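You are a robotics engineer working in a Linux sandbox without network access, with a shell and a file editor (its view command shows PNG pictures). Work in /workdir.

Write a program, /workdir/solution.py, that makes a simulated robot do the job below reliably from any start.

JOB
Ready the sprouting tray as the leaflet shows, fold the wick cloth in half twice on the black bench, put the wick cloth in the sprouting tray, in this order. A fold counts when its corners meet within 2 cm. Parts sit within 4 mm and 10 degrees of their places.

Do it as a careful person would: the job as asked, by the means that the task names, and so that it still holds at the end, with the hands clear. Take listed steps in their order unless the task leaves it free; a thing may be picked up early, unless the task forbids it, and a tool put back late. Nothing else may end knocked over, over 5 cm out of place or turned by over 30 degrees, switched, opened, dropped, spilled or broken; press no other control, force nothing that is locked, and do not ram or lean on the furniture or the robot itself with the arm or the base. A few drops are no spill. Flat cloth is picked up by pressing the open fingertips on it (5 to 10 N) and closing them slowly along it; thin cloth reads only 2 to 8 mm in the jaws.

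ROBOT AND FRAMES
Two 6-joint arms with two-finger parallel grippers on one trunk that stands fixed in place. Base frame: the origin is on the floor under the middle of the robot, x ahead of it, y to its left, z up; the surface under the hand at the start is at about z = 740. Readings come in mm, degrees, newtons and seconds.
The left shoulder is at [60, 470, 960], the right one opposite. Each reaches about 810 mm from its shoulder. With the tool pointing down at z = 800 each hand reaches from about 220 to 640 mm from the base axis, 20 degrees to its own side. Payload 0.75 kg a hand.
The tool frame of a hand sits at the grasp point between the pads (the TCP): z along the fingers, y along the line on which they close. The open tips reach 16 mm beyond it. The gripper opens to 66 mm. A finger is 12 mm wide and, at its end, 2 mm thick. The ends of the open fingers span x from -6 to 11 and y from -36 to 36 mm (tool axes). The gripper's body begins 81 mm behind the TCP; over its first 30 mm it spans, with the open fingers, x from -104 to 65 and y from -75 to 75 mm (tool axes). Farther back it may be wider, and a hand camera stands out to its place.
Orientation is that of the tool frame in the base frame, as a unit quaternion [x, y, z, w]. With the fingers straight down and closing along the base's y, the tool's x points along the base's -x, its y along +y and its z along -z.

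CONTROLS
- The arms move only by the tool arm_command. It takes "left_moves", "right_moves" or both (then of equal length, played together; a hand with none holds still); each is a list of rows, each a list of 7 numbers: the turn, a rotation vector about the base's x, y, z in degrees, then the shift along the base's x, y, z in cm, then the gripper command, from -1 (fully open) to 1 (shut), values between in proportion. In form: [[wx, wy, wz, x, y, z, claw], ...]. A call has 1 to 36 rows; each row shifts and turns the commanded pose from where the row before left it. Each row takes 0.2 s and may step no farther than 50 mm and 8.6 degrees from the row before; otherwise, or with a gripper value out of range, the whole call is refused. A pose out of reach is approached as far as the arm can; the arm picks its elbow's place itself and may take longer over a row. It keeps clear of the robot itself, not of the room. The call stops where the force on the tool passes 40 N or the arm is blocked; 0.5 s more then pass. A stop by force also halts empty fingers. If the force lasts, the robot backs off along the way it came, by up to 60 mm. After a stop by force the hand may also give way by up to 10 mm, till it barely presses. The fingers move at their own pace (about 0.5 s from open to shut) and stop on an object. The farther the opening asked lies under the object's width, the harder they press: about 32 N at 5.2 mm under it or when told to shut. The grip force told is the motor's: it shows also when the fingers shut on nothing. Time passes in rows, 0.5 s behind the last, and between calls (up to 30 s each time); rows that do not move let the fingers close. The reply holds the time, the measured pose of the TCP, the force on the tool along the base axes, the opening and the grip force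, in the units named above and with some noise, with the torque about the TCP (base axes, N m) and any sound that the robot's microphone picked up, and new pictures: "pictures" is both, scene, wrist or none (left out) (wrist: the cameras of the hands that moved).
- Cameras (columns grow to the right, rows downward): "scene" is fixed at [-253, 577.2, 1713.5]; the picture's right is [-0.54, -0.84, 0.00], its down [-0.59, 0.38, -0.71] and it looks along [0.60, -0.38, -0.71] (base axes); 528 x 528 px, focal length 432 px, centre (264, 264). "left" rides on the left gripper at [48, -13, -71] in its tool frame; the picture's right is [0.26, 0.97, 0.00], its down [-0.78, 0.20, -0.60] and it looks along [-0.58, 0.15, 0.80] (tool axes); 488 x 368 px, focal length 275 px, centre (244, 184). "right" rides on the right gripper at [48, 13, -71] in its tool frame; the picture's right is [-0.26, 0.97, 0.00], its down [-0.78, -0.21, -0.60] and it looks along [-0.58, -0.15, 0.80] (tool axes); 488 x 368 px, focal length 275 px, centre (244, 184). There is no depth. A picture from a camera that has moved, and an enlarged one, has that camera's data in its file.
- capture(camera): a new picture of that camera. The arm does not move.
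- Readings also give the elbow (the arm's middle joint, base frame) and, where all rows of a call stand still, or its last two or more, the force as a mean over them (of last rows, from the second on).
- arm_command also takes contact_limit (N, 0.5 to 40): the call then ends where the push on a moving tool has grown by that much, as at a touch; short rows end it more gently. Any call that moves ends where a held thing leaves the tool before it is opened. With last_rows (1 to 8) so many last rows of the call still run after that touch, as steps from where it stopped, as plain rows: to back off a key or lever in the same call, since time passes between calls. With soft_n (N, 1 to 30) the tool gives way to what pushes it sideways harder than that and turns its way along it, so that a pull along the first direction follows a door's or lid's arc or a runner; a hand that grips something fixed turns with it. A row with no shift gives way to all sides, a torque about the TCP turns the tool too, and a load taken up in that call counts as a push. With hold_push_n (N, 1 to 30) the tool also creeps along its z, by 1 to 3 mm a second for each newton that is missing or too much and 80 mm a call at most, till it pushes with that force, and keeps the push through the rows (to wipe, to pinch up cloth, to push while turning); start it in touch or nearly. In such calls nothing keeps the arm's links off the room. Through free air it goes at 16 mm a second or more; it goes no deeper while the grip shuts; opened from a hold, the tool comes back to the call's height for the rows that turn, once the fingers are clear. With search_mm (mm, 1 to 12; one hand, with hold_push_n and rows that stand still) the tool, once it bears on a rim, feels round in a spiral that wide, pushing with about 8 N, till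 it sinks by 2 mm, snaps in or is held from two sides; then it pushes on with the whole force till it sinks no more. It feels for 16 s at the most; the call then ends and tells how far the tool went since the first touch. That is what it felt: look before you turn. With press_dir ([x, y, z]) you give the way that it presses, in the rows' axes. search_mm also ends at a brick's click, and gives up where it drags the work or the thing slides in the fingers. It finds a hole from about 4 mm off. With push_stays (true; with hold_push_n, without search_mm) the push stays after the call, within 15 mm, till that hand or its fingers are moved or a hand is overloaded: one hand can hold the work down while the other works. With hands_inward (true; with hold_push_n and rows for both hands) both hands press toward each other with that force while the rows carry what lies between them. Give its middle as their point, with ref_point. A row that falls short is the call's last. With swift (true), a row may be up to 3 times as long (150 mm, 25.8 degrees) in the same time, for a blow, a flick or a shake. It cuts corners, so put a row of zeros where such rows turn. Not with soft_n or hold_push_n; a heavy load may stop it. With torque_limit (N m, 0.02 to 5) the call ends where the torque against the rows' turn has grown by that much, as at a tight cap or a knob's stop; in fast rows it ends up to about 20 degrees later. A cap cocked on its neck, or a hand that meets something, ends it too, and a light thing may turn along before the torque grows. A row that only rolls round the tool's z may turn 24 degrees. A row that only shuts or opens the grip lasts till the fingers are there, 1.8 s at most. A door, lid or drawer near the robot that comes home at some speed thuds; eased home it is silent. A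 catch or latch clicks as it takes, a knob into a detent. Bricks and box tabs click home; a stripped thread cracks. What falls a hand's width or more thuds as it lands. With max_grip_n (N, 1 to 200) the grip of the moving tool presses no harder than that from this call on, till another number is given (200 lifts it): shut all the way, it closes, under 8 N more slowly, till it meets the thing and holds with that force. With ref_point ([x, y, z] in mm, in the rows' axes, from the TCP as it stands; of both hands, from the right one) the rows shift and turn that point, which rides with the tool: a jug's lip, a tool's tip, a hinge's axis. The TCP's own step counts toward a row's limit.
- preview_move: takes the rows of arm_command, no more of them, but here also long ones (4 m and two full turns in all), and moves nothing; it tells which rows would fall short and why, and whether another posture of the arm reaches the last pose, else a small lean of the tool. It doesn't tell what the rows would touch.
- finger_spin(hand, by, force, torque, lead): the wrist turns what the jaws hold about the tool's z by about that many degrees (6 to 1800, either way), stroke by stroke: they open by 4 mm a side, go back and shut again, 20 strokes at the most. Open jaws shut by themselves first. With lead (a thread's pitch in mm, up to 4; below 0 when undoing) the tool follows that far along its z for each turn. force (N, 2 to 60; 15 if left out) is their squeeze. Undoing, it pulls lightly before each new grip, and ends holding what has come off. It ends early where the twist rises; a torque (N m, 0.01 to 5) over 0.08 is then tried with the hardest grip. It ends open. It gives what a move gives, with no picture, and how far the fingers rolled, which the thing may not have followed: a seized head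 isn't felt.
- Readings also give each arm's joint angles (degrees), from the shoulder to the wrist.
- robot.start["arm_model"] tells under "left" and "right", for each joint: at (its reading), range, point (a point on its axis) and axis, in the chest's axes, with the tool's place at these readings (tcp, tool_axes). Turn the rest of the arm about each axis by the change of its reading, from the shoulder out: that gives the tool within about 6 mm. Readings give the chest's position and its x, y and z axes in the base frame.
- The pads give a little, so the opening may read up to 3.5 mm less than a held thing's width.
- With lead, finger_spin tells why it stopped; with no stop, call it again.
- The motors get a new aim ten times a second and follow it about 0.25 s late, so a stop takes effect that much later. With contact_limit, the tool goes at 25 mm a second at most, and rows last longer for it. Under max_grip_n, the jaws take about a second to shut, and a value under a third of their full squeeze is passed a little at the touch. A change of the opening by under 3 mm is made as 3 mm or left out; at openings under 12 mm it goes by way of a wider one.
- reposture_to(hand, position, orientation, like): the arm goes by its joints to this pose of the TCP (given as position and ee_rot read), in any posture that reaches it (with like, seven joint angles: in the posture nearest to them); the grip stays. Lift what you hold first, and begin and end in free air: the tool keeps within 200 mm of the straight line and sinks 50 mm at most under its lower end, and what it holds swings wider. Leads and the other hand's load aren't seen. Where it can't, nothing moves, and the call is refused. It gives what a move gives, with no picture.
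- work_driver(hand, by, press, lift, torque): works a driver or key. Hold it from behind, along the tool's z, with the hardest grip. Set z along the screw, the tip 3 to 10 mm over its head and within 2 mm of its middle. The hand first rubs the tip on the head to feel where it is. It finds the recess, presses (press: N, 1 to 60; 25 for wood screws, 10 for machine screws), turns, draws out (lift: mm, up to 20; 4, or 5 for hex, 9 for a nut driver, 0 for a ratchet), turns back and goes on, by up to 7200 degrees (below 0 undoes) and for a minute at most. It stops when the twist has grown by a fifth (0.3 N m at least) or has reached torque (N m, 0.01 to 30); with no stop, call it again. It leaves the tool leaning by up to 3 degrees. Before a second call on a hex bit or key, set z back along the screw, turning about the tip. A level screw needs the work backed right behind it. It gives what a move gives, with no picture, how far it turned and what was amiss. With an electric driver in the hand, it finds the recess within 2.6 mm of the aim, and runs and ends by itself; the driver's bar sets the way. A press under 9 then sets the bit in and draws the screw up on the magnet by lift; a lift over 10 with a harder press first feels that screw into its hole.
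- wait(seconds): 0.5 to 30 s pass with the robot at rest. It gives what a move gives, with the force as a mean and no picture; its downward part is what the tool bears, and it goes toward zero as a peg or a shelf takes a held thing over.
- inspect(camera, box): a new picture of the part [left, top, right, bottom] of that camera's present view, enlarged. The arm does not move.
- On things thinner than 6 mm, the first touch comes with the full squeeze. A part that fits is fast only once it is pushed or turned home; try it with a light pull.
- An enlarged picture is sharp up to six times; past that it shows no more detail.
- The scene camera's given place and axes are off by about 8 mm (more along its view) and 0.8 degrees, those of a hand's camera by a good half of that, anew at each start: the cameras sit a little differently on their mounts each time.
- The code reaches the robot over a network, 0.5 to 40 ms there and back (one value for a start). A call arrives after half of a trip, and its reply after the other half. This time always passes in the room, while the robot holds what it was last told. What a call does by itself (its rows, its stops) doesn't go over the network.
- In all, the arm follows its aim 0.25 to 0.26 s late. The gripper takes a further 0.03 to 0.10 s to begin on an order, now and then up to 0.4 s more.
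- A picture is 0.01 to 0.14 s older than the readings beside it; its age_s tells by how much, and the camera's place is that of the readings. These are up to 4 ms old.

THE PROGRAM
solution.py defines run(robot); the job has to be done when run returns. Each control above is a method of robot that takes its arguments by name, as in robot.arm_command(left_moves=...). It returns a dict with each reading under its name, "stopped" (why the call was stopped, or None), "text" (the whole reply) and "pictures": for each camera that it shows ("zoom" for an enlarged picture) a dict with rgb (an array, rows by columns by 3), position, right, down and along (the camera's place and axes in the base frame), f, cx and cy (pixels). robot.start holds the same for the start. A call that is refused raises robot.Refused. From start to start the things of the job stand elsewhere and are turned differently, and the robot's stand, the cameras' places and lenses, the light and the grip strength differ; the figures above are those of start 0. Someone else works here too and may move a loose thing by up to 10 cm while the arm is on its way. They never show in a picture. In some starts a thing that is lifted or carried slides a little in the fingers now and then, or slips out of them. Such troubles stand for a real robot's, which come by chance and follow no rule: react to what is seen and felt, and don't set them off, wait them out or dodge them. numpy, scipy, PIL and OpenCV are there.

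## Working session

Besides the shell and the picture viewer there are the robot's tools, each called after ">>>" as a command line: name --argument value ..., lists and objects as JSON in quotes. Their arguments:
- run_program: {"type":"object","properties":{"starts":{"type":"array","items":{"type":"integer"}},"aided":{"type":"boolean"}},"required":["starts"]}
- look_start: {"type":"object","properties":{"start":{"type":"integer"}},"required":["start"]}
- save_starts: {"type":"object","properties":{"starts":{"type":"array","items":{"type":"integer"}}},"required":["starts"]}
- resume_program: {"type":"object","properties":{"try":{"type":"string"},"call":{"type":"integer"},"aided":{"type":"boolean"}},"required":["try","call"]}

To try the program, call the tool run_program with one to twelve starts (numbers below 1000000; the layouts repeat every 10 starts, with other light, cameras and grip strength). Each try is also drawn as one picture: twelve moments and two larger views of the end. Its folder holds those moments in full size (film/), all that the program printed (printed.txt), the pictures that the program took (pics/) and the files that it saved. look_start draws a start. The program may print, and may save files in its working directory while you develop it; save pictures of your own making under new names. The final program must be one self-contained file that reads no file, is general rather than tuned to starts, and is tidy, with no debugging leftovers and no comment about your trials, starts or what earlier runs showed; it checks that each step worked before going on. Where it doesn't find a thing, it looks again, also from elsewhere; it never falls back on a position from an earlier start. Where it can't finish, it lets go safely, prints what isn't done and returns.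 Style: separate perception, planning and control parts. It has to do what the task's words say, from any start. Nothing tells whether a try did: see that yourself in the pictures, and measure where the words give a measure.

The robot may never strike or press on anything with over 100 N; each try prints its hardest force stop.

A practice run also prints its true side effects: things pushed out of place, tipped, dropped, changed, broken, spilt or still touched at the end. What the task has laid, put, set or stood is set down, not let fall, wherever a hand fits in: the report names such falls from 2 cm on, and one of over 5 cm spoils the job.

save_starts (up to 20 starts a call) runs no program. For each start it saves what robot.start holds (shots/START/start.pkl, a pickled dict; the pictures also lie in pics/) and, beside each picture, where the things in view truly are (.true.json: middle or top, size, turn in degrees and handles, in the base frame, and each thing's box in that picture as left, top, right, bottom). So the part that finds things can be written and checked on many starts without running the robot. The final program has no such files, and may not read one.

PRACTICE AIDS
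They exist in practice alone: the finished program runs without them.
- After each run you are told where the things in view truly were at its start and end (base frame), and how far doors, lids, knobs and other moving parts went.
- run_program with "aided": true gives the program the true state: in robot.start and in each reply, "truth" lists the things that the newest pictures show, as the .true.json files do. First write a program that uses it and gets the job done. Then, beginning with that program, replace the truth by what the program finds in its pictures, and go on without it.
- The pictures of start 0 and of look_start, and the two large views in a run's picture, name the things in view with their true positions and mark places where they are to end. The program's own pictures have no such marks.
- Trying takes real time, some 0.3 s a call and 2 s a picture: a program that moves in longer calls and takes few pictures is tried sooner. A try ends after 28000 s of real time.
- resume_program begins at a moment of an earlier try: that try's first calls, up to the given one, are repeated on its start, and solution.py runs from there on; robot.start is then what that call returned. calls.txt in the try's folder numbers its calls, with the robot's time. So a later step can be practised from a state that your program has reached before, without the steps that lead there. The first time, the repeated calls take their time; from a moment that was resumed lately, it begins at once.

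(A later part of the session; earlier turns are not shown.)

```bash
cd /workdir; cat src/20_vision.py src/30_things.py
```

```text
# ============================================================================
# Perception: pictures, and fitting solids to their edges
# ============================================================================

def colour_features(rgb):
    """Two measures of tint that do not depend on the light's strength, and brightness."""
    r, g, b = np.moveaxis(np.log(np.asarray(rgb, np.float32) + 12.0), -1, 0)
    return np.stack([r - g, b - (r + g) / 2, (r + g + b) / 6], -1)


class Picture:
    """A picture, with the pose that its camera is believed to have."""

    def __init__(self, data, camera=None):
        self.rgb = np.ascontiguousarray(data["rgb"], dtype=np.uint8)
        self.colours = self.rgb.astype(np.float32)
        self.focal = float(data["f"])
        self.centre = np.array([data["cx"], data["cy"]], float)
        self.size = np.array(self.rgb.shape[1::-1])
        self.camera = stated_camera(data) if camera is None else camera
        self.tool = None
        self.joints = None
        self.hidden = np.zeros(self.rgb.shape[:2], np.uint8)

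    @property
    def eye(self):
        return self.camera[:3, 3]

    def project(self, points):
        local = (np.asarray(points, float) - self.eye) @ self.camera[:3, :3]
        return local[..., :2] / np.maximum(local[..., 2:], 1.0) * self.focal + self.centre

    def scale_at(self, point):
        """Pixels per mm."""
        return self.focal / np.linalg.norm(point - self.eye)

    def rays(self, pixels):
        flat = (np.asarray(pixels, float) - self.centre) / self.focal
        return unit(np.concatenate([flat, np.ones_like(flat[..., :1])], -1) @ self.camera[:3, :3].T)

    def on_level(self, pixels, z):
        """Where the pixels' rays meet a level plane; very far off if they do not."""
        rays = self.rays(pixels)
        return self.eye + rays * ((z - self.eye[2]) / np.minimum(rays[..., 2], -1e-3))[..., None]

    def lookup(self, image, pixels):
        column, row = np.moveaxis(np.clip(pixels, 0, self.size - 1).astype(int), -1, 0)
        return image[row, column]

    def shows(self, pixels, margin=2.0):
        inside = np.all((pixels > margin) & (pixels < self.size - margin), -1)
        return inside & (self.lookup(self.hidden, pixels) == 0)

    def sample(self, pixels):
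        """Colours at a two-dimensional array of pixels."""
        grid = (pixels - 0.5).astype(np.float32)
        return cv2.remap(self.colours, grid[..., 0], grid[..., 1], cv2.INTER_LINEAR,
                         borderMode=cv2.BORDER_REPLICATE)

    def hide_fingers(self, opening):
        for sign in (1, -1):
            corners = []
            for height, margin in ((-1.0, 1.2), (25.0, 1.8), (45.0, 4.0), (68.0, 9.0)):
                for x in (7.8 + 0.205 * height + margin, -1.9 - 0.365 * height - margin):
                    for y in (-0.8, 2.4 + 0.43 * height + margin):
                        corners.append([x, sign * (opening / 2 + y), FINGERTIP[2] - height])
            pixels = np.clip(self.project(carry(self.tool, corners)), -20000, 20000)
            cv2.fillConvexPoly(self.hidden, cv2.convexHull(pixels.astype(np.int32)), 1)


def stated_camera(data):
    axes = np.stack([data["right"], data["down"], data["along"]], 1)
    return frame(Rotation.from_matrix(axes).as_matrix(), data["position"])


def stated_tool(reply, side):
    return frame(Rotation.from_quat(reply[side + "_ee_rot"]).as_matrix(), reply[side + "_position"])


COLOURS = {
    "red": (205, 55, 40), "purple": (120, 65, 150), "yellow": (230, 180, 40),
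    "blue": (45, 90, 175), "green": (75, 130, 75), "white": (240, 240, 240),
    "clear": (150, 150, 150), "grey": (120, 120, 120), "metal": (np.nan, np.nan, np.nan),
}


@dataclass
class Solid:
    """A box between two corners, or the upright cylinder inside that box.

    Its edges are looked for only in pictures with at least the given scale, in
    pixels per mm. A solid of no colour only hides what is behind it.
    """
    low: np.ndarray
    high: np.ndarray
    colour: str
    round: bool = False
    scale: float = 0.0
    pose: np.ndarray = field(default_factory=lambda: np.eye(4))

    def placed(self, pose, traced=True):
        return Solid(self.low, self.high, self.colour, self.round, self.scale if traced else np.inf, pose @ self.pose)

    def hit(self, eye, rays):
        """Distance along each ray to the solid (inf for a miss), and the face that it meets."""
        start = carry(inverse(self.pose), eye)
        rays = rays @ self.pose[:3, :3] + 1e-12
        a, b = (self.low - start) / rays, (self.high - start) / rays
        near, far = np.minimum(a, b), np.maximum(a, b)
        if self.round:
            offset = (start - (self.low + self.high) / 2)[:2]
            square = (rays[:, :2] ** 2).sum(1)
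            middle = -(rays[:, :2] @ offset) / square
            spread = middle ** 2 - (offset @ offset - ((self.high[0] - self.low[0]) / 2) ** 2) / square
            half = np.where(spread > 0, np.sqrt(np.abs(spread)), -1.0)
            near[:, :2], far[:, :2] = (middle - half)[:, None], (middle + half)[:, None]
        enter = near.max(1)
        return np.where((enter < far.min(1)) & (enter > 0), enter, np.inf), near.argmax(1)

    def edges(self, eye):
        """Points on the edges and on the outline, each with the edge's direction."""
        middle, size = (self.low + self.high) / 2, self.high - self.low
        points, directions = [], []

        def add_line(start, direction, length):
            count = int(np.clip(length / 2.5, 2, 30))
            along = (np.arange(count) + 0.5) / count * length
            points.append(start + along[:, None] * direction)
            directions.append(np.tile(direction, (count, 1)))

        if self.round:
            radius = size[0] / 2
            angles = np.linspace(0, 2 * np.pi, int(16 + 1.5 * radius), endpoint=False)
            spokes = np.stack([np.cos(angles), np.sin(angles), 0 * angles], 1)
            for z in ([self.high[2]] if size[2] < 1 else [self.low[2], self.high[2]]):
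                points.append([middle[0], middle[1], z] + radius * spokes)
                directions.append(np.cross(UP, spokes))
            offset = carry(inverse(self.pose), eye) - middle
            if size[2] >= 1 and np.hypot(*offset[:2]) > radius:
                grazing = np.degrees(np.arccos(radius / np.hypot(*offset[:2])))
                for sign in (1, -1):
                    foot = middle - UP * size[2] / 2 + radius * heading(azimuth_of(offset) + sign * grazing)
                    add_line(foot, UP, size[2])
        else:
            for axis in np.flatnonzero(size > 5):
                for corner in ((0, 0), (0, 1), (1, 0), (1, 1)):
                    add_line(self.low + np.insert(corner, axis, 0) * size, np.eye(3)[axis], size[axis])
        return carry(self.pose, np.vstack(points)), np.vstack(directions) @ self.pose[:3, :3].T


def box(x, y, z, colour):
    low, high = np.array([x, y, z], float).T
    return Solid(low, high, colour)


def cylinder(radius, z, colour, at=(0.0, 0.0), scale=0.0):
    low = np.array([at[0] - radius, at[1] - radius, z[0]], float)
    high = np.array([at[0] + radius, at[1] + radius, z[1]], float)
    return Solid(low, high, colour, True, scale)


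def first_hits(solids, eye, rays):
    """For each ray the index of the nearest solid (-1 for none), its face and its distance."""
    hits = [solid.hit(eye, rays) for solid in solids]
    distances, faces = np.array([h[0] for h in hits]), np.array([h[1] for h in hits])
    nearest, each = distances.argmin(0), np.arange(len(rays))
    distance = distances[nearest, each]
    return np.where(np.isfinite(distance), nearest, -1), faces[nearest, each], distance


def image_normals(picture, points, directions):
    pixels = picture.project(points)
    along = unit(picture.project(points + 0.05 * directions) - pixels)
    return pixels, np.stack([-along[:, 1], along[:, 0]], 1)


def visible_edges(picture, solids):
    """Edge points that the picture should show, with their direction and change of colour."""
    traced = [(i, *s.edges(picture.eye)) for i, s in enumerate(solids)
              if s.colour and picture.scale_at(carry(s.pose, (s.low + s.high) / 2)) > s.scale]
    owner = np.concatenate([np.full(len(points), i) for i, points, _ in traced])
    points, directions = np.vstack([t[1] for t in traced]), np.vstack([t[2] for t in traced])
    pixels, normals = image_normals(picture, points, directions)
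    distance = np.linalg.norm(points - picture.eye, axis=1)
    step = normals * (0.3 * picture.focal / distance)[:, None]
    (a, face_a, far_a), (b, face_b, far_b) = (
        first_hits(solids, picture.eye, picture.rays(pixels + sign * step)) for sign in (-1, 1))
    names = np.array([s.colour or "" for s in solids] + ["grey"])
    crease = (a == b) & (face_a != face_b) & (names[a] == "grey")
    keep = picture.shows(pixels) & ((a == owner) | (b == owner)) & (names[a] != "") & (names[b] != "")
    keep &= crease | (names[a] != names[b]) | ((a < 0) != (b < 0))
    keep &= np.abs(np.minimum(far_a, far_b) - distance) < 4.0
    features = colour_features([COLOURS[name or "grey"] for name in names])
    features[-1, 2] = np.nan
    change = np.nan_to_num(features[b] - features[a])
    change[np.linalg.norm(change, axis=1) < 0.2] = 0.0
    return points[keep], directions[keep], unit(change[keep])


def find_edges(picture, pixels, normals, changes, reach):
    """Look along each normal for an edge of the expected kind: its offset, and whether there is one."""
    offsets = np.arange(-reach - 2.0, reach + 2.01, 0.5)
    profiles = picture.sample(pixels[:, None] + offsets[None, :, None] * normals[:, None])
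    strength = np.linalg.norm(gaussian_filter1d(profiles, 1.8, axis=1, order=1), axis=-1)
    slopes = unit(gaussian_filter1d(colour_features(profiles), 2.2, axis=1, order=1))
    agreement = np.where(changes.any(1)[:, None], (slopes * changes[:, None]).sum(-1), 1.0)
    peak = (strength >= np.roll(strength, 1, 1)) & (strength > np.roll(strength, -1, 1))
    score = np.sqrt(strength) * peak * (agreement > 0.3) * agreement * np.exp(-0.5 * (offsets / reach) ** 2)
    score[:, np.abs(offsets) > reach] = 0.0
    best, each = np.clip(score.argmax(1), 1, len(offsets) - 2), np.arange(len(pixels))
    before, top, after = (strength[each, best + k] for k in (-1, 0, 1))
    fine = np.clip(0.5 * (before - after) / np.minimum(before - 2 * top + after, -1e-6), -1, 1)
    offset = offsets[best] + 0.5 * fine
    found = (score[each, best] > 0) & (top > 1.5) & picture.shows(pixels + offset[:, None] * normals)
    return offset, found


@dataclass
class Sighting:
    """A thing's pose as fitted in one picture."""
    picture: Picture
    pose: np.ndarray
    covariance: np.ndarray
    matched: int
    share: float


def fit_pose(picture, edges_at, pose, spread, reaches, expected=None):
    """Move a pose till the edges that edges_at(pose) lists lie on those in the picture.

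    spread tells how far it may lie from the expected pose, as six deviations
    or as their covariance; reaches are the searches' lengths in pixels.
    """
    expected = pose if expected is None else expected
    prior = np.linalg.inv(spread if np.ndim(spread) == 2 else np.diag(np.square(spread, dtype=float)))
    information, close = prior, np.zeros(1, bool)
    for reach in reaches:
        points, directions, changes = edges_at(pose)
        if len(points) < 6:
            return Sighting(picture, pose, np.linalg.inv(prior), 0, 0.0)
        pixels, normals = image_normals(picture, points, directions)
        offset, found = find_edges(picture, pixels, normals, changes, reach)
        targets = pixels + offset[:, None] * normals
        local = carry(inverse(pose), points)

        def misses(trial):
            return ((picture.project(carry(trial, local)) - targets) * normals).sum(1)

        noise = max(0.8, reach / 3.0)
        for tolerance in (reach / 2.0, reach / 3.0, reach / 4.0):
            miss = misses(pose)
            jacobian = np.stack([(misses(nudged(pose, 0.01 * e)) - miss) / 0.01 for e in np.eye(6)], 1)
            weight = found / (1 + (miss / tolerance) ** 2) ** 2 / noise ** 2
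            information = jacobian.T @ (weight[:, None] * jacobian) + prior
            pull = jacobian.T @ (weight * miss) + prior @ difference(pose, expected)
            pose = nudged(pose, -np.linalg.solve(information, pull))
        close = found & (np.abs(misses(pose)) < max(1.0, reach / 2.5))
    return Sighting(picture, pose, np.linalg.inv(information), int(close.sum()), float(close.mean()))


def fit_solids(picture, solids, pose, spread, reaches, others=(), expected=None):
    """Fit a thing made of solids, with reaches in mm; others are placed solids that may hide it."""
    reaches = np.maximum(2.0, np.multiply(reaches, picture.scale_at(pose[:3, 3])))
    others = [solid.placed(np.eye(4), traced=False) for solid in others]

    def edges_at(trial):
        return visible_edges(picture, [solid.placed(trial) for solid in solids] + others)

    return fit_pose(picture, edges_at, pose, spread, reaches, expected)


def sweep(picture, solids, poses, shifts, step, others=()):
    """Each pose, moved by the shift with which its edges agree best with the picture; the best of them first."""
    blur = max(1.2, 0.65 * step * picture.scale_at(poses[0][:3, 3]))
    smooth = cv2.GaussianBlur(colour_features(picture.rgb), (0, 0), blur)
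    down, across = (slope * blur for slope in np.gradient(smooth, axis=(0, 1)))
    others = [solid.placed(np.eye(4), traced=False) for solid in others]
    trials = []
    for pose in poses:
        edges = visible_edges(picture, [solid.placed(pose) for solid in solids] + others)
        points, directions, changes = (data[::1 + len(data) // 150] for data in edges)
        _, normals = image_normals(picture, points, directions)
        pixels = picture.project(points + shifts[:, None])
        slopes = picture.lookup(across, pixels) * normals[:, :1] + picture.lookup(down, pixels) * normals[:, 1:]
        scores = np.where(changes.any(1), np.tanh((slopes * changes).sum(-1) / 0.07),
                          0.6 * np.tanh(np.abs(slopes[..., 2]) / 0.05))
        scores = (scores * picture.shows(pixels)).sum(1) * len(edges[0]) / max(len(points), 1)
        trials.append((scores.max(), shifted(pose, shifts[scores.argmax()])))
    return [pose for _, pose in sorted(trials, key=lambda trial: -trial[0])]


def grid(first, second, step):
    """Shifts a step apart that fill the parallelogram spanned by two vectors, either way."""
    a, b = (np.linspace(-1, 1, 2 * int(np.linalg.norm(v) / step) + 1)[:, None] * v for v in (first, second))
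    return (a[:, None] + b).reshape(-1, 3)


def finger_edges(opening):
    """The fingertips' outline in the tool frame: points, and directions with the finger on one hand."""
    points, directions = [], []
    for sign in (1, -1):
        front, back = np.array([7.8, opening / 2, FINGERTIP[2]]), np.array([-1.9, opening / 2, FINGERTIP[2]])
        for start, line, first, last, count in (
                (front + [0, 2.4, 0], np.array([8.2, 17.15, -40.0]), 0.05, 0.7, 12),
                (front, back - front, 0.15, 0.85, 6),
                (back, np.array([-14.6, 4.1, -40.0]), 0.05, 1.0, 14)):
            points.append((start + np.linspace(first, last, count)[:, None] * line) * [1, sign, 1])
            way = -1.0 if count == 12 else 1.0
            directions.append(np.tile(unit(line) * [1, sign, 1] * way * sign, (count, 1)))
    return np.vstack(points), np.vstack(directions)


def find_camera_mount(data, tool, opening):
    """The hand camera's true pose in the tool frame, from the fingertips in its picture."""
    picture = Picture(data, inverse(tool) @ stated_camera(data))
    points, directions = finger_edges(opening)
    _, normals = image_normals(picture, points, directions)
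    shifts = np.mgrid[-14:14.1:1.0, -14:14.1:1.0, -15:15.1:2.5].reshape(3, -1).T @ picture.camera[:3, :3].T
    pixels = picture.project(points + shifts[:, None])
    light = cv2.GaussianBlur(colour_features(picture.rgb)[..., 2], (0, 0), 0.7)
    contrast = picture.lookup(light, pixels + 4 * normals) - picture.lookup(light, pixels - 4 * normals)
    guess = frame(None, shifts[np.clip(contrast, -0.25, 0.3).sum(1).argmax()])
    lighter = np.tile(UP, (len(points), 1))
    fit = fit_pose(picture, lambda pose: (carry(pose, points), directions @ pose[:3, :3].T, lighter),
                   guess, [15, 15, 15, 0.5, 0.5, 0.5], (8, 5, 3, 2, 2), np.eye(4))
    return inverse(fit.pose) @ picture.camera, fit.share


# ============================================================================
# Perception: the things of the job
# ============================================================================

SOCKET_TOP = 26.0       # height of the tray's and the rack's top over the bench
SEAT = 6.0              # height of a seated part's foot over the bench


@dataclass
class Kind:
    """A kind of part. Its frame has the origin at its foot and z along it."""
    name: str
    colour: str
    solids: list
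    width: float        # across the place where it is held
    grip_height: float  # where the pads bear on it
    mark_height: float  # of the middle of its coloured portion
    stem: float         # radius of the portion that enters the socket
    height: float


def dial(name, colour):
    solids = [cylinder(4.0, (0, 20), "metal"), cylinder(7.0, (20, 34), "metal"),
              cylinder(15.0, (33.8, 46.2), colour), cylinder(12.8, (46.7, 46.8), "white")]
    return Kind(name, colour, solids, 30.0, 40.0, 41.0, 4.0, 46.0)


FEEDER = Kind("drip feeder", "blue",
              [cylinder(10.0, (0, 20), "blue"), cylinder(14.0, (20, 31), "blue"),
               cylinder(16.0, (34, 86), "clear", scale=np.inf),
               *(cylinder(16.1, (z - 0.55, z + 0.55), "blue", scale=2.2) for z in (48, 60, 72))],
              32.0, 54.0, 25.0, 10.0, 86.0)
THERMOMETER = dial("dial thermometer", "red")
METER = dial("moisture meter", "purple")
STAKE = Kind("name stake", "yellow",
             [cylinder(4.0, (0, 20), "yellow"), cylinder(7.0, (20, 34), "yellow"),
              box((-1.5, 1.5), (-15, 15), (34.5, 56), "yellow")],
             30.0, 44.0, 40.0, 4.0, 56.0)


@dataclass
class Socket:
    kind: Kind
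    at: tuple
    filled: bool

    @property
    def seat(self):
        return frame(None, [*self.at, SEAT])


class Holder:
    """The tray or the rack. Its frame lies on the bench under the middle socket."""

    def __init__(self, name, body, sockets, ringed):
        self.name, self.body, self.sockets, self.ringed = name, body, sockets, ringed
        self.pose = None

    def solids(self):
        solids = list(self.body)
        for socket in self.sockets:
            kind, top = socket.kind, SOCKET_TOP
            if self.ringed:
                solids.append(cylinder(kind.stem + 7.4, (top, top + 0.1), kind.colour, socket.at))
            if socket.filled:
                solids += [solid.placed(socket.seat) for solid in kind.solids[1:]]
            else:
                bore = cylinder(kind.stem + 2.0, (top, top + 0.2), "green" if self.ringed else None, socket.at)
                solids.append(bore)
        return solids

    def placed_solids(self):
        return [solid.placed(self.pose) for solid in self.solids()]

    def marks(self):
        """The coloured spots by which it is known: their colours and places."""
        return [(s.kind.colour, np.array([*s.at, SEAT + s.kind.mark_height if s.filled else SOCKET_TOP]))
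                for s in self.sockets if s.filled or self.ringed]


def empty_tray():
    body = [box((-21.5, 21.5), (-110, 110), (0, SOCKET_TOP), "green"),
            box((-241, -21.5), (-109.5, 109.5), (0, SOCKET_TOP - 0.7), "green")]
    kinds = (FEEDER, THERMOMETER, STAKE, METER, FEEDER)
    sockets = [Socket(kind, (0.0, 46.0 * (2 - i)), False) for i, kind in enumerate(kinds)]
    return Holder("sprouting tray", body, sockets, True)


def full_rack():
    body = [box((-120, 120), (-24, 24), (1, SOCKET_TOP), "grey")]
    kinds = (THERMOMETER, METER, STAKE, FEEDER, FEEDER)
    sockets = [Socket(kind, (48.0 * (i - 2), 0.0), True) for i, kind in enumerate(kinds)]
    return Holder("socket block", body, sockets, False)


HUES = {"red": (2, 16, 0.42), "yellow": (48, 13, 0.5), "green": (122, 38, 0.18),
        "blue": (222, 22, 0.3), "purple": (283, 34, 0.22)}


def colour_mask(picture, colour):
    smooth = cv2.GaussianBlur(picture.colours, (0, 0), 0.7)
    hue, saturation, value = np.moveaxis(cv2.cvtColor(smooth, cv2.COLOR_RGB2HSV), -1, 0)
    middle, width, least = HUES[colour]
    return (np.abs(wrap(hue - middle)) < width) & (saturation > least) & (value > 45) & (picture.hidden == 0)


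def colour_spots(picture, colour, z, sizes=(8.0, 60.0)):
    """Where spots of a colour and of about a part's size would lie at this height."""
    mask = cv2.morphologyEx(colour_mask(picture, colour).astype(np.uint8), cv2.MORPH_CLOSE, np.ones((3, 3)))
    _, _, stats, _ = cv2.connectedComponentsWithStats(mask)
    stats = stats[1:][stats[1:, cv2.CC_STAT_AREA] >= 8]
    places = picture.on_level(stats[:, :2] + stats[:, 2:4] / 2, z)
    size = stats[:, 2:4].max(1) * np.linalg.norm(places - picture.eye, axis=1) / picture.focal
    return places[(size > sizes[0]) & (size < sizes[1]) & (np.linalg.norm(places[:, :2], axis=1) < 1200)]


def guess_poses(picture, holder):
    """Poses that put the holder's coloured marks on spots in the picture, the best first."""
    marks = holder.marks()
    local = np.array([place for _, place in marks])
    spots = [colour_spots(picture, colour, BENCH_Z + place[2]) for colour, place in marks]
    guesses = []
    for i in range(len(marks)):
        for j in range(i):
            span = np.linalg.norm((local[i] - local[j])[:2])
            for a in spots[i]:
                for b in spots[j]:
                    stretch = np.linalg.norm((a - b)[:2]) / span
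                    if not 0.7 < stretch < 1.35:
                        continue
                    axes = rotation([0, 0, azimuth_of(a - b) - azimuth_of(local[i] - local[j])])
                    middle = (local[i] + local[j]) / 2
                    places = (a + b) / 2 + (local - middle) @ axes.T * stretch
                    gaps = np.array([np.linalg.norm((s - p)[:, :2], axis=1).min(initial=99.0)
                                     for s, p in zip(spots, places)])
                    if (gaps < 14).sum() >= min(3, len(marks)):
                        origin = np.r_[(places.mean(0) - axes @ local.mean(0))[:2], BENCH_Z]
                        guesses.append((np.minimum(gaps, 20).sum() + 10 * abs(stretch - 1), frame(axes, origin)))
    distinct = []
    for _, pose in sorted(guesses, key=lambda guess: guess[0]):
        if all(np.abs(difference(pose, other)).max() > 6 for other in distinct):
            distinct.append(pose)
    return distinct[:3]


def sight_holder(picture, holder, calibrated=True, others=()):
    """Find the tray or the rack in a picture: where it was last, else by its colours."""
    spread = [12, 12, 3, 0.6, 0.6, 5] if calibrated else [25, 25, 15, 4, 4, 6]
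    solids = holder.solids()

    def refine(pose):
        level = level_frame([*pose[:2, 3], BENCH_Z], yaw_of(pose))
        return fit_solids(picture, solids, pose, spread, (7, 6, 4, 3, 2, 1.3, 0.9), others, level)

    def swept(pose):
        poses = [pose @ level_frame([0, 0, 0], yaw) for yaw in np.arange(-9, 9.1, 1.5)]
        return sweep(picture, solids, poses, grid(26 * heading(0), 26 * heading(90), 2.0), 2.0, others)[0]

    sightings = []
    if holder.pose is not None:
        sightings.append(refine(holder.pose))
        if sightings[0].share > 0.7 and sightings[0].matched > 25:
            return sightings[0]
    for pose in [holder.pose] * len(sightings) + guess_poses(picture, holder):
        sightings.append(refine(swept(pose)))
        if sightings[-1].share > 0.75 and sightings[-1].matched > 60:
            break
    return max((s for s in sightings if s.share > 0.55 and s.matched > 40), key=lambda s: s.matched, default=None)


def sight_held(picture, kind, pose):
    """Fit a part that is pinched in the fingers, where it may have slid or swung."""
    (across, closing, along), pinch = picture.tool[:3, :3].T, carry(picture.tool, PAD)
    ways = np.array([np.r_[np.radians(np.cross(turn, pose[:3, 3] - pinch)), turn]
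                     for turn in (2.0 * across, 3.0 * closing, 2.0 * along)]
                    + [np.r_[slide, 0, 0, 0] for slide in (2.0 * across, 0.8 * closing, 2.0 * along)])
    spread, reaches = ways.T @ ways, (2.0, 1.5, 1.0, 0.8, 0.6)
    best = fit_solids(picture, kind.solids, pose, spread, reaches)
    if best.share < 0.8:
        poses = [turned(pose, closing * angle, pinch) for angle in np.arange(-36, 37, 3)]
        starts = sweep(picture, kind.solids, poses, grid(10 * across, 16 * along, 1.0), 1.0)[:5]
        fits = [fit_solids(picture, kind.solids, start, spread, reaches) for start in starts]
        best = max([best] + fits, key=lambda fit: fit.share)
    return best if best.share > 0.5 else None


def sight_seated(picture, kind, seat, others):
    """Fit a part that should stand in a socket."""
    sighting = fit_solids(picture, kind.solids[1:], seat, [0.7, 0.7, 4.0, 1.0, 1.0, 6.0], (3, 2, 1.2, 0.8), others)
    return sighting if sighting.share > 0.55 else None
```

```bash
cd /workdir; cat src/50_control.py src/60_plan.py
```

```text
# ============================================================================
# Control: moving the hands
# ============================================================================

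PLAY = np.array([0.27, 0.72, 0.38, 0.15, 0.18, 0.1])     # a joint's lag behind its command, by friction
STIFFNESS = np.array([0.75, 4.0, 3.5, 0.18, 0.65, 0.18])  # N m per degree
FAST, STEADY, SLOW = 38.0, 18.0, 6.0                      # mm per row
SHUT = 0.0


def spaced(routes, speed):
    """Poses, one for each row, along routes that are travelled together with a gentle start and stop."""
    def length(a, b):
        step = difference(b, a)
        return max(np.linalg.norm(step[:3]), 5.5 * np.linalg.norm(step[3:]), 1e-3)

    legs = np.max([[length(a, b) for a, b in zip(route, route[1:])] for route in routes], 0)
    marks = np.r_[0.0, np.cumsum(legs)]
    count = int(np.ceil(marks[-1] / speed)) + (marks[-1] > 0.6 * speed) + (marks[-1] > 3 * speed)
    pace = np.minimum(np.minimum(np.arange(count) + 0.7, count - 0.5 - np.arange(count)) / 2.0, 1.0)
    rows = [[] for _ in routes]
    for done in np.cumsum(pace) / pace.sum() * marks[-1]:
        leg = min(np.searchsorted(marks, done) - 1, len(legs) - 1)
        for route, poses in zip(routes, rows):
            poses.append(nudged(route[leg], difference(route[leg + 1], route[leg]) * (done - marks[leg]) / legs[leg]))
    return rows


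class Hand:
    """One arm with its gripper and camera. All its poses are true ones, not readings."""

    def __init__(self, body, side):
        self.body, self.side = body, side
        self.model = ArmModel(body.robot.start, side)
        self.slack = np.zeros(6)      # where in the friction's play each joint's command lies
        self.sag = np.zeros(6)        # what is added to the commands to bear the load
        self.strain = np.zeros(6)     # how far the commands lie beyond something that the hand presses on
        self.load = 0.0
        self.aperture = FULL_OPENING
        self.read(body.robot.start)

    def read(self, reply):
        rough = np.array(reply[self.side + "_joint angles"], float)[ArmModel.JOINTS]
        self.joints = self.model.refined(rough, stated_tool(reply, self.side))
        self.opening = float(reply[self.side + "_width"])
        self.force = np.array(reply[self.side + "_ft_force"], float)

    @property
    def pose(self):
        return self.model.true_pose(self.joints)

    @property
    def tip(self):
        return carry(self.pose, FINGERTIP)

    def commands(self, poses):
        """Joint commands, from the present one on, that overcome friction and load along the poses."""
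        joints, slack = self.joints, self.slack
        commands = [joints + slack + self.sag + self.strain]
        for pose in poses:
            previous, joints = joints, self.model.reading_for(pose, joints)
            slack = np.clip(slack + 8.0 * (joints - previous), -PLAY, PLAY)
            lever = np.degrees(self.model.forward(joints, True)[1][2]) / 1000.0
            self.sag = self.load * lever / STIFFNESS
            commands.append(joints + slack + self.sag)
        self.slack = slack
        return commands

    def picture(self, data):
        picture = Picture(data, self.pose @ self.model.mount)
        picture.tool, picture.joints = self.pose, self.joints
        picture.hide_fingers(self.opening)
        return picture

    def look(self, window=None):
        """A new picture; with a window (left, top, right, bottom) an enlarged one."""
        if window is None:
            return self.picture(self.body.call("capture", camera=self.side)["pictures"][self.side])
        box = [int(edge) for edge in window]
        return self.picture(self.body.call("inspect", camera=self.side, box=box)["pictures"]["zoom"])

    def move(self, *poses, speed=FAST, **options):
        return self.body.move({self: poses}, speed, **options)

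    def shift(self, vector, speed=STEADY, **options):
        return self.move(shifted(self.pose, vector), speed=speed, **options)

    def set_opening(self, opening, rows=1):
        self.body.set_openings({self: opening}, rows)

    def settle(self, pose, point=FINGERTIP, level=1.8, height=2.5):
        """Bring a point that rides with the tool to where it is in the pose; the wrist does the last of it."""
        goal = carry(pose, point)
        for attempt in range(6):
            now = self.pose
            miss = goal - carry(now, point)
            askew = np.linalg.norm(difference(pose, now)[3:])
            lenience = 1.0 + 0.15 * attempt
            if abs(miss[2]) > height * lenience or np.linalg.norm(miss[:2]) > 4.0 or askew > 2.0 * lenience:
                self.move(pose, speed=STEADY)
            elif np.linalg.norm(miss[:2]) > level * lenience:
                wrist = now[:3, 3] - self.model.hand_length * now[:3, 2]
                lever = carry(now, point) - wrist
                step = np.r_[miss[:2], -(miss[:2] @ lever[:2]) / lever[2]]
                self.move(turned(now, np.degrees(np.cross(lever, step)) / (lever @ lever), wrist), speed=STEADY)
            else:
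                return True
        return False


class Body:
    """Both hands, and the calls to the robot."""

    def __init__(self, robot):
        self.robot = robot
        self.hands = {side: Hand(self, side) for side in ("left", "right")}

    def call(self, control, **arguments):
        reply = getattr(self.robot, control)(**arguments)
        for hand in self.hands.values():
            if hand.side + "_position" in reply:
                hand.read(reply)
        return reply

    def move(self, routes, speed=FAST, **options):
        """Move hands together through their poses. Returns why the move was stopped, or None."""
        tracks = spaced([[hand.pose, *poses] for hand, poses in routes.items()], speed)
        return self.follow(dict(zip(routes, tracks)), **options)

    def follow(self, tracks, pressing=False, opening=None, **options):
        """Move hands together through poses that lie a row apart, in free air or pressing on something.

        If an opening is given, the fingers go to it on the way.
        """
        before = {hand: (hand.joints, hand.slack) for hand in tracks}
        steps, goals = {}, {}
        for hand, poses in tracks.items():
            commands = hand.commands(poses)
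            goals[hand] = commands[-1] - hand.slack - hand.sag
            aims = [hand.model.forward(joints) for joints in commands]
            steps[hand] = np.array([difference(b, a) for a, b in zip(aims, aims[1:])])
        pieces = np.max([np.maximum(np.linalg.norm(s[:, :3], axis=1) / 49.0, np.linalg.norm(s[:, 3:], axis=1) / 8.4)
                         for s in steps.values()], 0).astype(int) + 1
        rows = {}
        for hand, some in steps.items():
            widths = np.linspace(hand.aperture, hand.aperture if opening is None else opening, pieces.sum() + 1)
            rows[hand] = list(map(self.row, np.repeat(some / pieces[:, None], pieces, 0), widths[1:]))
            hand.aperture = widths[-1]
        stopped = self.send(rows, **options)
        for hand, (joints, slack) in before.items():
            moved = hand.joints - joints
            short = np.zeros(6) if stopped else goals[hand] - hand.joints
            hand.strain = short * pressing
            stuck = (np.abs(moved) < 0.08) & (not pressing)
            hand.slack = np.where(stuck, np.clip(hand.slack + short, -0.85 * PLAY, 0.85 * PLAY), hand.slack)
        return stopped

    def set_openings(self, openings, count=1):
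        rows = {hand: [self.row(np.zeros(6), width) for width in np.linspace(hand.aperture, opening, count + 1)[1:]]
                for hand, opening in openings.items()}
        for hand, opening in openings.items():
            hand.aperture = opening
        self.send(rows)
        if any(opening == SHUT and hand.opening > 60 for hand, opening in openings.items()):
            self.call("wait", seconds=0.5)

    def send(self, rows, **options):
        for first in range(0, len(next(iter(rows.values()))), 36):
            moves = {hand.side + "_moves": some[first:first + 36] for hand, some in rows.items()}
            stopped = self.call("arm_command", **moves, **options)["stopped"]
            if stopped:
                return stopped
        return None

    @staticmethod
    def row(step, opening):
        claw = np.clip(1.0 - 2.0 * opening / FULL_OPENING, -1.0, 1.0)
        return [float(value) for value in (*step[3:], *(step[:3] / 10.0), claw)]


# ============================================================================
# Planning: poses for looking, gripping and travelling
# ============================================================================

TRAVEL_Z = 930.0        # the fingertips clear everything but the leaflet at this height


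def bearing(hand, point):
    return azimuth_of(np.asarray(point) - hand.model.shoulder)


def aimed(point, azimuth, tilt, offset=FINGERTIP):
    """The tool pose that puts a point of the tool frame on a point of the room."""
    return tool_pose(point, azimuth, tilt) @ frame(None, -np.asarray(offset, float))


def easy_tilt(hand, places, least, most, offset=FINGERTIP):
    """The least tilt with which the hand reaches each (point, azimuth) with a well bent elbow."""
    for tilt in np.arange(least, most + 0.1):
        spare = min(hand.model.spare_reach(aimed(point, azimuth, tilt, offset)) for point, azimuth in places)
        if spare > 60.0:
            break
    if spare < 5.0:
        raise Trouble(f"the {hand.side} hand cannot reach {np.round(places[0][0])}")
    return tilt


def view_pose(hand, point, azimuth, tilt, offset):
    """A pose from which the camera sees the point at the given place of the tool frame."""
    for _ in range(12):
        pose = aimed(point, azimuth, tilt, offset)
        if hand.model.spare_reach(pose) > 10.0:
            break
        tilt, offset = min(tilt + 3.0, 40.0), np.add(offset, [-4.0, 0.0, 4.0])
    return pose


def within_reach(hand, pose):
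    """The pose, drawn toward the shoulder as far as is needed."""
    missing = 8.0 - hand.model.spare_reach(pose)
    return shifted(pose, -heading(bearing(hand, pose[:3, 3])) * 1.1 * max(missing, 0.0))


def raised(hand, pose, z):
    """The pose with the fingertips at least that high."""
    return within_reach(hand, shifted(pose, UP * max(0.0, z - carry(pose, FINGERTIP)[2])))


def backed(pose, distance):
    return pose @ frame(None, [0.0, 0.0, -distance])


def over(hand, pose, z=TRAVEL_Z):
    """A route to the pose that crosses the bench at that height."""
    return [raised(hand, hand.pose, z), raised(hand, pose, z), pose]


def rest_pose(hand):
    side = np.sign(hand.model.shoulder[1])
    return tool_pose(hand.model.shoulder + [330.0, -70.0 * side, 40.0], -10.0 * side, 0.0)
```

```bash
cd /workdir; cat src/70_parts.py src/90_run.py
```

```text
# ============================================================================
# The job: readying the tray
# ============================================================================

RACK_WEIGHT = 5.5
RACK_GRIP_Z = 10.0


def search(hand, holder, calibrated=True):
    """Look for the tray or the rack from one place after another, and note where it is."""
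    side = np.sign(hand.model.shoulder[1])
    spots = [(560, 240), (560, 400), (560, 80), (420, 240), (420, 400), (420, 80), (660, 300), (560, 540)]
    if side < 0:
        spots = [(590, 400), (560, 250), (560, 540), (420, 400), (420, 250), (500, 80), (420, 540), (680, 400)]
    spots = [np.array([x, side * y, BENCH_Z]) for x, y in spots]
    if holder.pose is not None:
        spots.insert(0, holder.pose[:3, 3])
    for spot in spots:
        hand.move(*over(hand, view_pose(hand, spot, bearing(hand, spot) * 0.6, 0.0, (-130, 0, 270))))
        sighting = sight_holder(hand.look(), holder, calibrated)
        if sighting:
            holder.pose = sighting.pose
            return sighting
    raise Trouble(f"the {holder.name} was not found")


def calibrate(body, pairs):
    """Each hand looks at its holder from several sides, which shows the errors of its readings."""
    sightings = {hand: [search(hand, holder, False)] for hand, holder in pairs.items()}
    views = [(0, 4, (-35, 0, 150)), (42, 22, (-10, 0, 135)), (0, 30, (-15, 0, 135)), (-42, 22, (-10, 0, 135)),
             (-20, 0, (-20, 0, 130))]
    for turn, tilt, offset in views:
        routes = {}
        for hand, holder in pairs.items():
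            point = carry(holder.pose, UP * SOCKET_TOP)
            routes[hand] = [view_pose(hand, point, bearing(hand, point) + turn, tilt, offset)]
        body.move(routes)
        for hand, holder in pairs.items():
            sighting = sight_holder(hand.look(), holder, False)
            if sighting:
                sightings[hand].append(sighting)
                holder.pose = sighting.pose
    for hand, holder in pairs.items():
        holder.pose, misfit = hand.model.calibrate(sightings[hand])
        note("calibrated", hand.side, len(sightings[hand]), hand.model.errors, misfit, holder.pose[:3, 3],
             [round(s.share, 2) for s in sightings[hand]])


def locate(hand, holder, others=(), picture=None):
    """Measure the holder's pose from where the hand is. Returns how far it is from where it was believed."""
    sighting = sight_holder(picture or hand.look(), holder, others=others)
    if sighting is None:
        note("  locate", holder.name, "failed")
        return None
    step = difference(sighting.pose, holder.pose)
    note("  locate", holder.name, step, sighting.matched, sighting.share)
    holder.pose = sighting.pose
    return max(np.linalg.norm(step[:3]), 2.0 * abs(step[5]))


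def close_in(hand, holder, goal, distance, others=lambda: ()):
    """Go to the pose goal() backed off by a distance, and look, till the holder is where it was believed."""
    for _ in range(4):
        hand.move(*over(hand, backed(goal(), distance), TRAVEL_Z - 60))
        moved = locate(hand, holder, others())
        if moved is None:
            search(hand, holder)
        elif moved < 12.0:
            return
    raise Trouble(f"the {holder.name} could not be kept in view")


def rack_grip(rack_pose, tilt):
    return rack_pose @ aimed([4.0, 0.0, RACK_GRIP_Z], 0.0, tilt)


def move_rack(hand, rack, place):
    """Carry the rack, just clear of the bench, to a new pose. Returns where it was taken from."""
    def tilt():
        return easy_tilt(hand, [(carry(p, [4, 0, RACK_GRIP_Z]), yaw_of(p)) for p in (rack.pose, place)], 8.0, 19.0)

    hand.set_opening(FULL_OPENING)
    close_in(hand, rack, lambda: rack_grip(rack.pose, tilt()), 110.0)
    grip = rack_grip(rack.pose, tilt())
    hand.move(shifted(grip, UP * 60), shifted(grip, UP * 26))
    locate(hand, rack)
    grip = rack_grip(rack.pose, tilt())
    hand.settle(shifted(grip, UP * 24), level=3.0, height=5.0)
    hand.move(grip, speed=SLOW)
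    hand.settle(grip, level=2.5, height=3.0)
    hand.set_opening(SHUT, 3)
    note("rack gripped", hand.opening, difference(hand.pose, grip))
    origin = rack.pose
    held = inverse(hand.pose) @ rack.pose
    hand.load = RACK_WEIGHT
    start = shifted(hand.pose, UP * 20)
    hand.move(start, speed=SLOW)
    note("rack lifted", difference(hand.pose, start), hand.force)
    down = place @ inverse(held)
    hand.move(start, shifted(down, UP * 18), speed=STEADY)
    note("rack carried", difference(hand.pose, shifted(down, UP * 18)), hand.force)
    hand.move(shifted(down, UP * 4), speed=SLOW)
    note("rack low", difference(hand.pose, down), hand.force)
    hand.load = 0.0
    hand.move(down, speed=SLOW)
    note("rack down", difference(hand.pose, down), hand.force)
    hand.set_opening(FULL_OPENING, 3)
    rack.pose = place
    hand.move(shifted(hand.pose, UP * 60), backed(down, 130.0))
    locate(hand, rack)
    return origin


CLOSE_UP = (130, 0, 358, 230)       # the window of a hand's picture that shows a held part and what is under it


class Dropped(Trouble):
    """What the hand held has slipped out of it."""


class HeldPart:
    """A part in the fingers, with its pose in the tool frame."""

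    def __init__(self, hand, kind, pose):
        self.hand, self.kind = hand, kind
        self.in_hand = inverse(hand.pose) @ pose

    @property
    def pose(self):
        return self.hand.pose @ self.in_hand

    def solids(self):
        return [solid.placed(self.pose) for solid in self.kind.solids]

    def tool_for(self, pose):
        return pose @ inverse(self.in_hand)

    def check(self):
        if self.hand.opening < self.kind.width - 8.0:
            raise Dropped(f"the {self.kind.name} slipped out of the fingers")

    def move(self, *poses, speed=FAST):
        self.hand.move(*(within_reach(self.hand, self.tool_for(pose)) for pose in poses), speed=speed)
        self.check()

    def measure(self, picture):
        """Note how it lies in the fingers now. Returns how far its foot has moved in them."""
        sighting = sight_held(picture, self.kind, self.pose)
        if sighting is None:
            note("  held part not seen")
            return 0.0
        step = difference(sighting.pose, self.pose)
        note("  held", step, sighting.matched, sighting.share)
        self.in_hand = inverse(picture.tool) @ sighting.pose
        return np.linalg.norm(step[:3])


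def part_grip(kind, turn, tilt):
    """The tool's pose in the part's frame."""
    return aimed(UP * kind.grip_height, turn, tilt, PAD)


def take_part(hand, rack, slot, grip):
    """Draw a part out of the rack."""
    kind = slot.kind

    def goal():
        return rack.pose @ slot.seat @ grip

    hand.aperture = kind.width + 18.0
    close_in(hand, rack, lambda: shifted(goal(), rack.pose[:3, 0] * -0.4 * max(slot.at[0], 0.0)), 90.0)
    hand.move(backed(goal(), kind.height - kind.grip_height + 20.0))
    locate(hand, rack, picture=hand.look(CLOSE_UP))
    hand.move(goal(), speed=SLOW)
    note("settled", hand.settle(goal(), PAD), difference(hand.pose, goal()))
    hand.set_opening(SHUT, 3)
    part = HeldPart(hand, kind, rack.pose @ slot.seat)
    note(kind.name, "gripped", hand.opening, difference(hand.pose, goal()))
    part.check()
    part.move(shifted(part.pose, UP * 32), speed=SLOW)
    slot.filled = False
    part.measure(hand.look(CLOSE_UP))
    return part


def insert_part(part, tray, socket):
    """Bring a held part over its socket and push it home."""
    hand = part.hand

    def above(height):
        return shifted(tray.pose @ socket.seat, UP * height)

    lookout = shifted(above(90), -heading(yaw_of(tray.pose)) * 8)
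    part.move(shifted(part.pose, UP * 55), lookout)
    picture = hand.look()
    part.measure(picture)
    locate(hand, tray, part.solids(), picture)
    for _ in range(4):
        part.move(above(28), speed=STEADY)
        picture = hand.look(CLOSE_UP)
        part.measure(picture)
        locate(hand, tray, part.solids(), picture)
        hover = part.tool_for(above(24))
        note("settled", hand.settle(hover, part.in_hand[:3, 3], 0.8, 2.5), difference(part.pose, above(24)))
        for aim, reached in ((11, 15.5), (5, 15.5), (-2, 2.5), (-10, 2.5)):
            height = part.pose[2, 3] - above(0)[2, 3]
            if height > reached and (aim > 0 or height < 15.5):
                hand.shift(above(aim)[:3, 3] - part.pose[:3, 3], SLOW, pressing=True)
                note("  down", difference(part.pose, above(0)), hand.force)
        part.check()
        if part.pose[2, 3] < above(3.5)[2, 3]:
            hand.shift(np.zeros(3))
            return
        hand.shift(UP * (above(28)[2, 3] - part.pose[2, 3]), SLOW)
    raise Trouble(f"the {part.kind.name} would not enter its socket")


def transfer(hand, rack, slot, tray, socket, turn):
    kind = slot.kind
    places = [(carry(h.pose @ s.seat, UP * (kind.grip_height + 15)), yaw_of(h.pose) + turn)
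              for h, s in ((rack, slot), (tray, socket))]
    part = take_part(hand, rack, slot, part_grip(kind, turn, easy_tilt(hand, places, 24.0 if turn else 16.0, 32.0, PAD)))
    insert_part(part, tray, socket)
    hand.set_opening(kind.width + 9.0, 2)
    hand.move(backed(hand.pose, kind.height - kind.grip_height + 22.0), backed(hand.pose, 80), speed=STEADY)
    others = tray.placed_solids()
    socket.filled = True
    picture = hand.look(CLOSE_UP)
    locate(hand, tray, picture=picture)
    s = sight_seated(picture, kind, tray.pose @ socket.seat, others)
    note("seated", s and (difference(s.pose, tray.pose @ socket.seat), s.matched, s.share))


def note(*words):
    pass


class Job:
    def __init__(self, robot):
        self.body = Body(robot)
        self.left, self.right = self.body.hands["left"], self.body.hands["right"]
        self.tray, self.rack = empty_tray(), full_rack()
        self.rack_home = None

    def survey(self):
        start = self.body.robot.start
        for hand in self.body.hands.values():
            hand.model.mount, _ = find_camera_mount(start["pictures"][hand.side], stated_tool(start, hand.side),
                                                    hand.opening)
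        calibrate(self.body, {self.left: self.rack, self.right: self.tray})

    def fetch_rack(self):
        self.rack_home = move_rack(self.left, self.rack, level_frame([400.0, -38.0, BENCH_Z], 0.0))
        self.left.move(*over(self.left, rest_pose(self.left)))
        search(self.right, self.rack)

    def fit(self, slot, socket, turn):
        transfer(self.right, self.rack, self.rack.sockets[slot], self.tray, self.tray.sockets[socket], turn)

    def return_rack(self):
        self.right.move(*over(self.right, rest_pose(self.right)))
        move_rack(self.left, self.rack, self.rack_home)

    def steps(self):
        return [("survey", self.survey), ("fetch", self.fetch_rack),
                ("feeder1", lambda: self.fit(3, 4, 0.0)), ("feeder2", lambda: self.fit(4, 0, 0.0)),
                ("red", lambda: self.fit(0, 1, 42.0)), ("purple", lambda: self.fit(1, 3, -42.0)),
                ("stake", lambda: self.fit(2, 2, 0.0)), ("return", self.return_rack)]


def run(robot):
    for _, step in Job(robot).steps():
        step()
```

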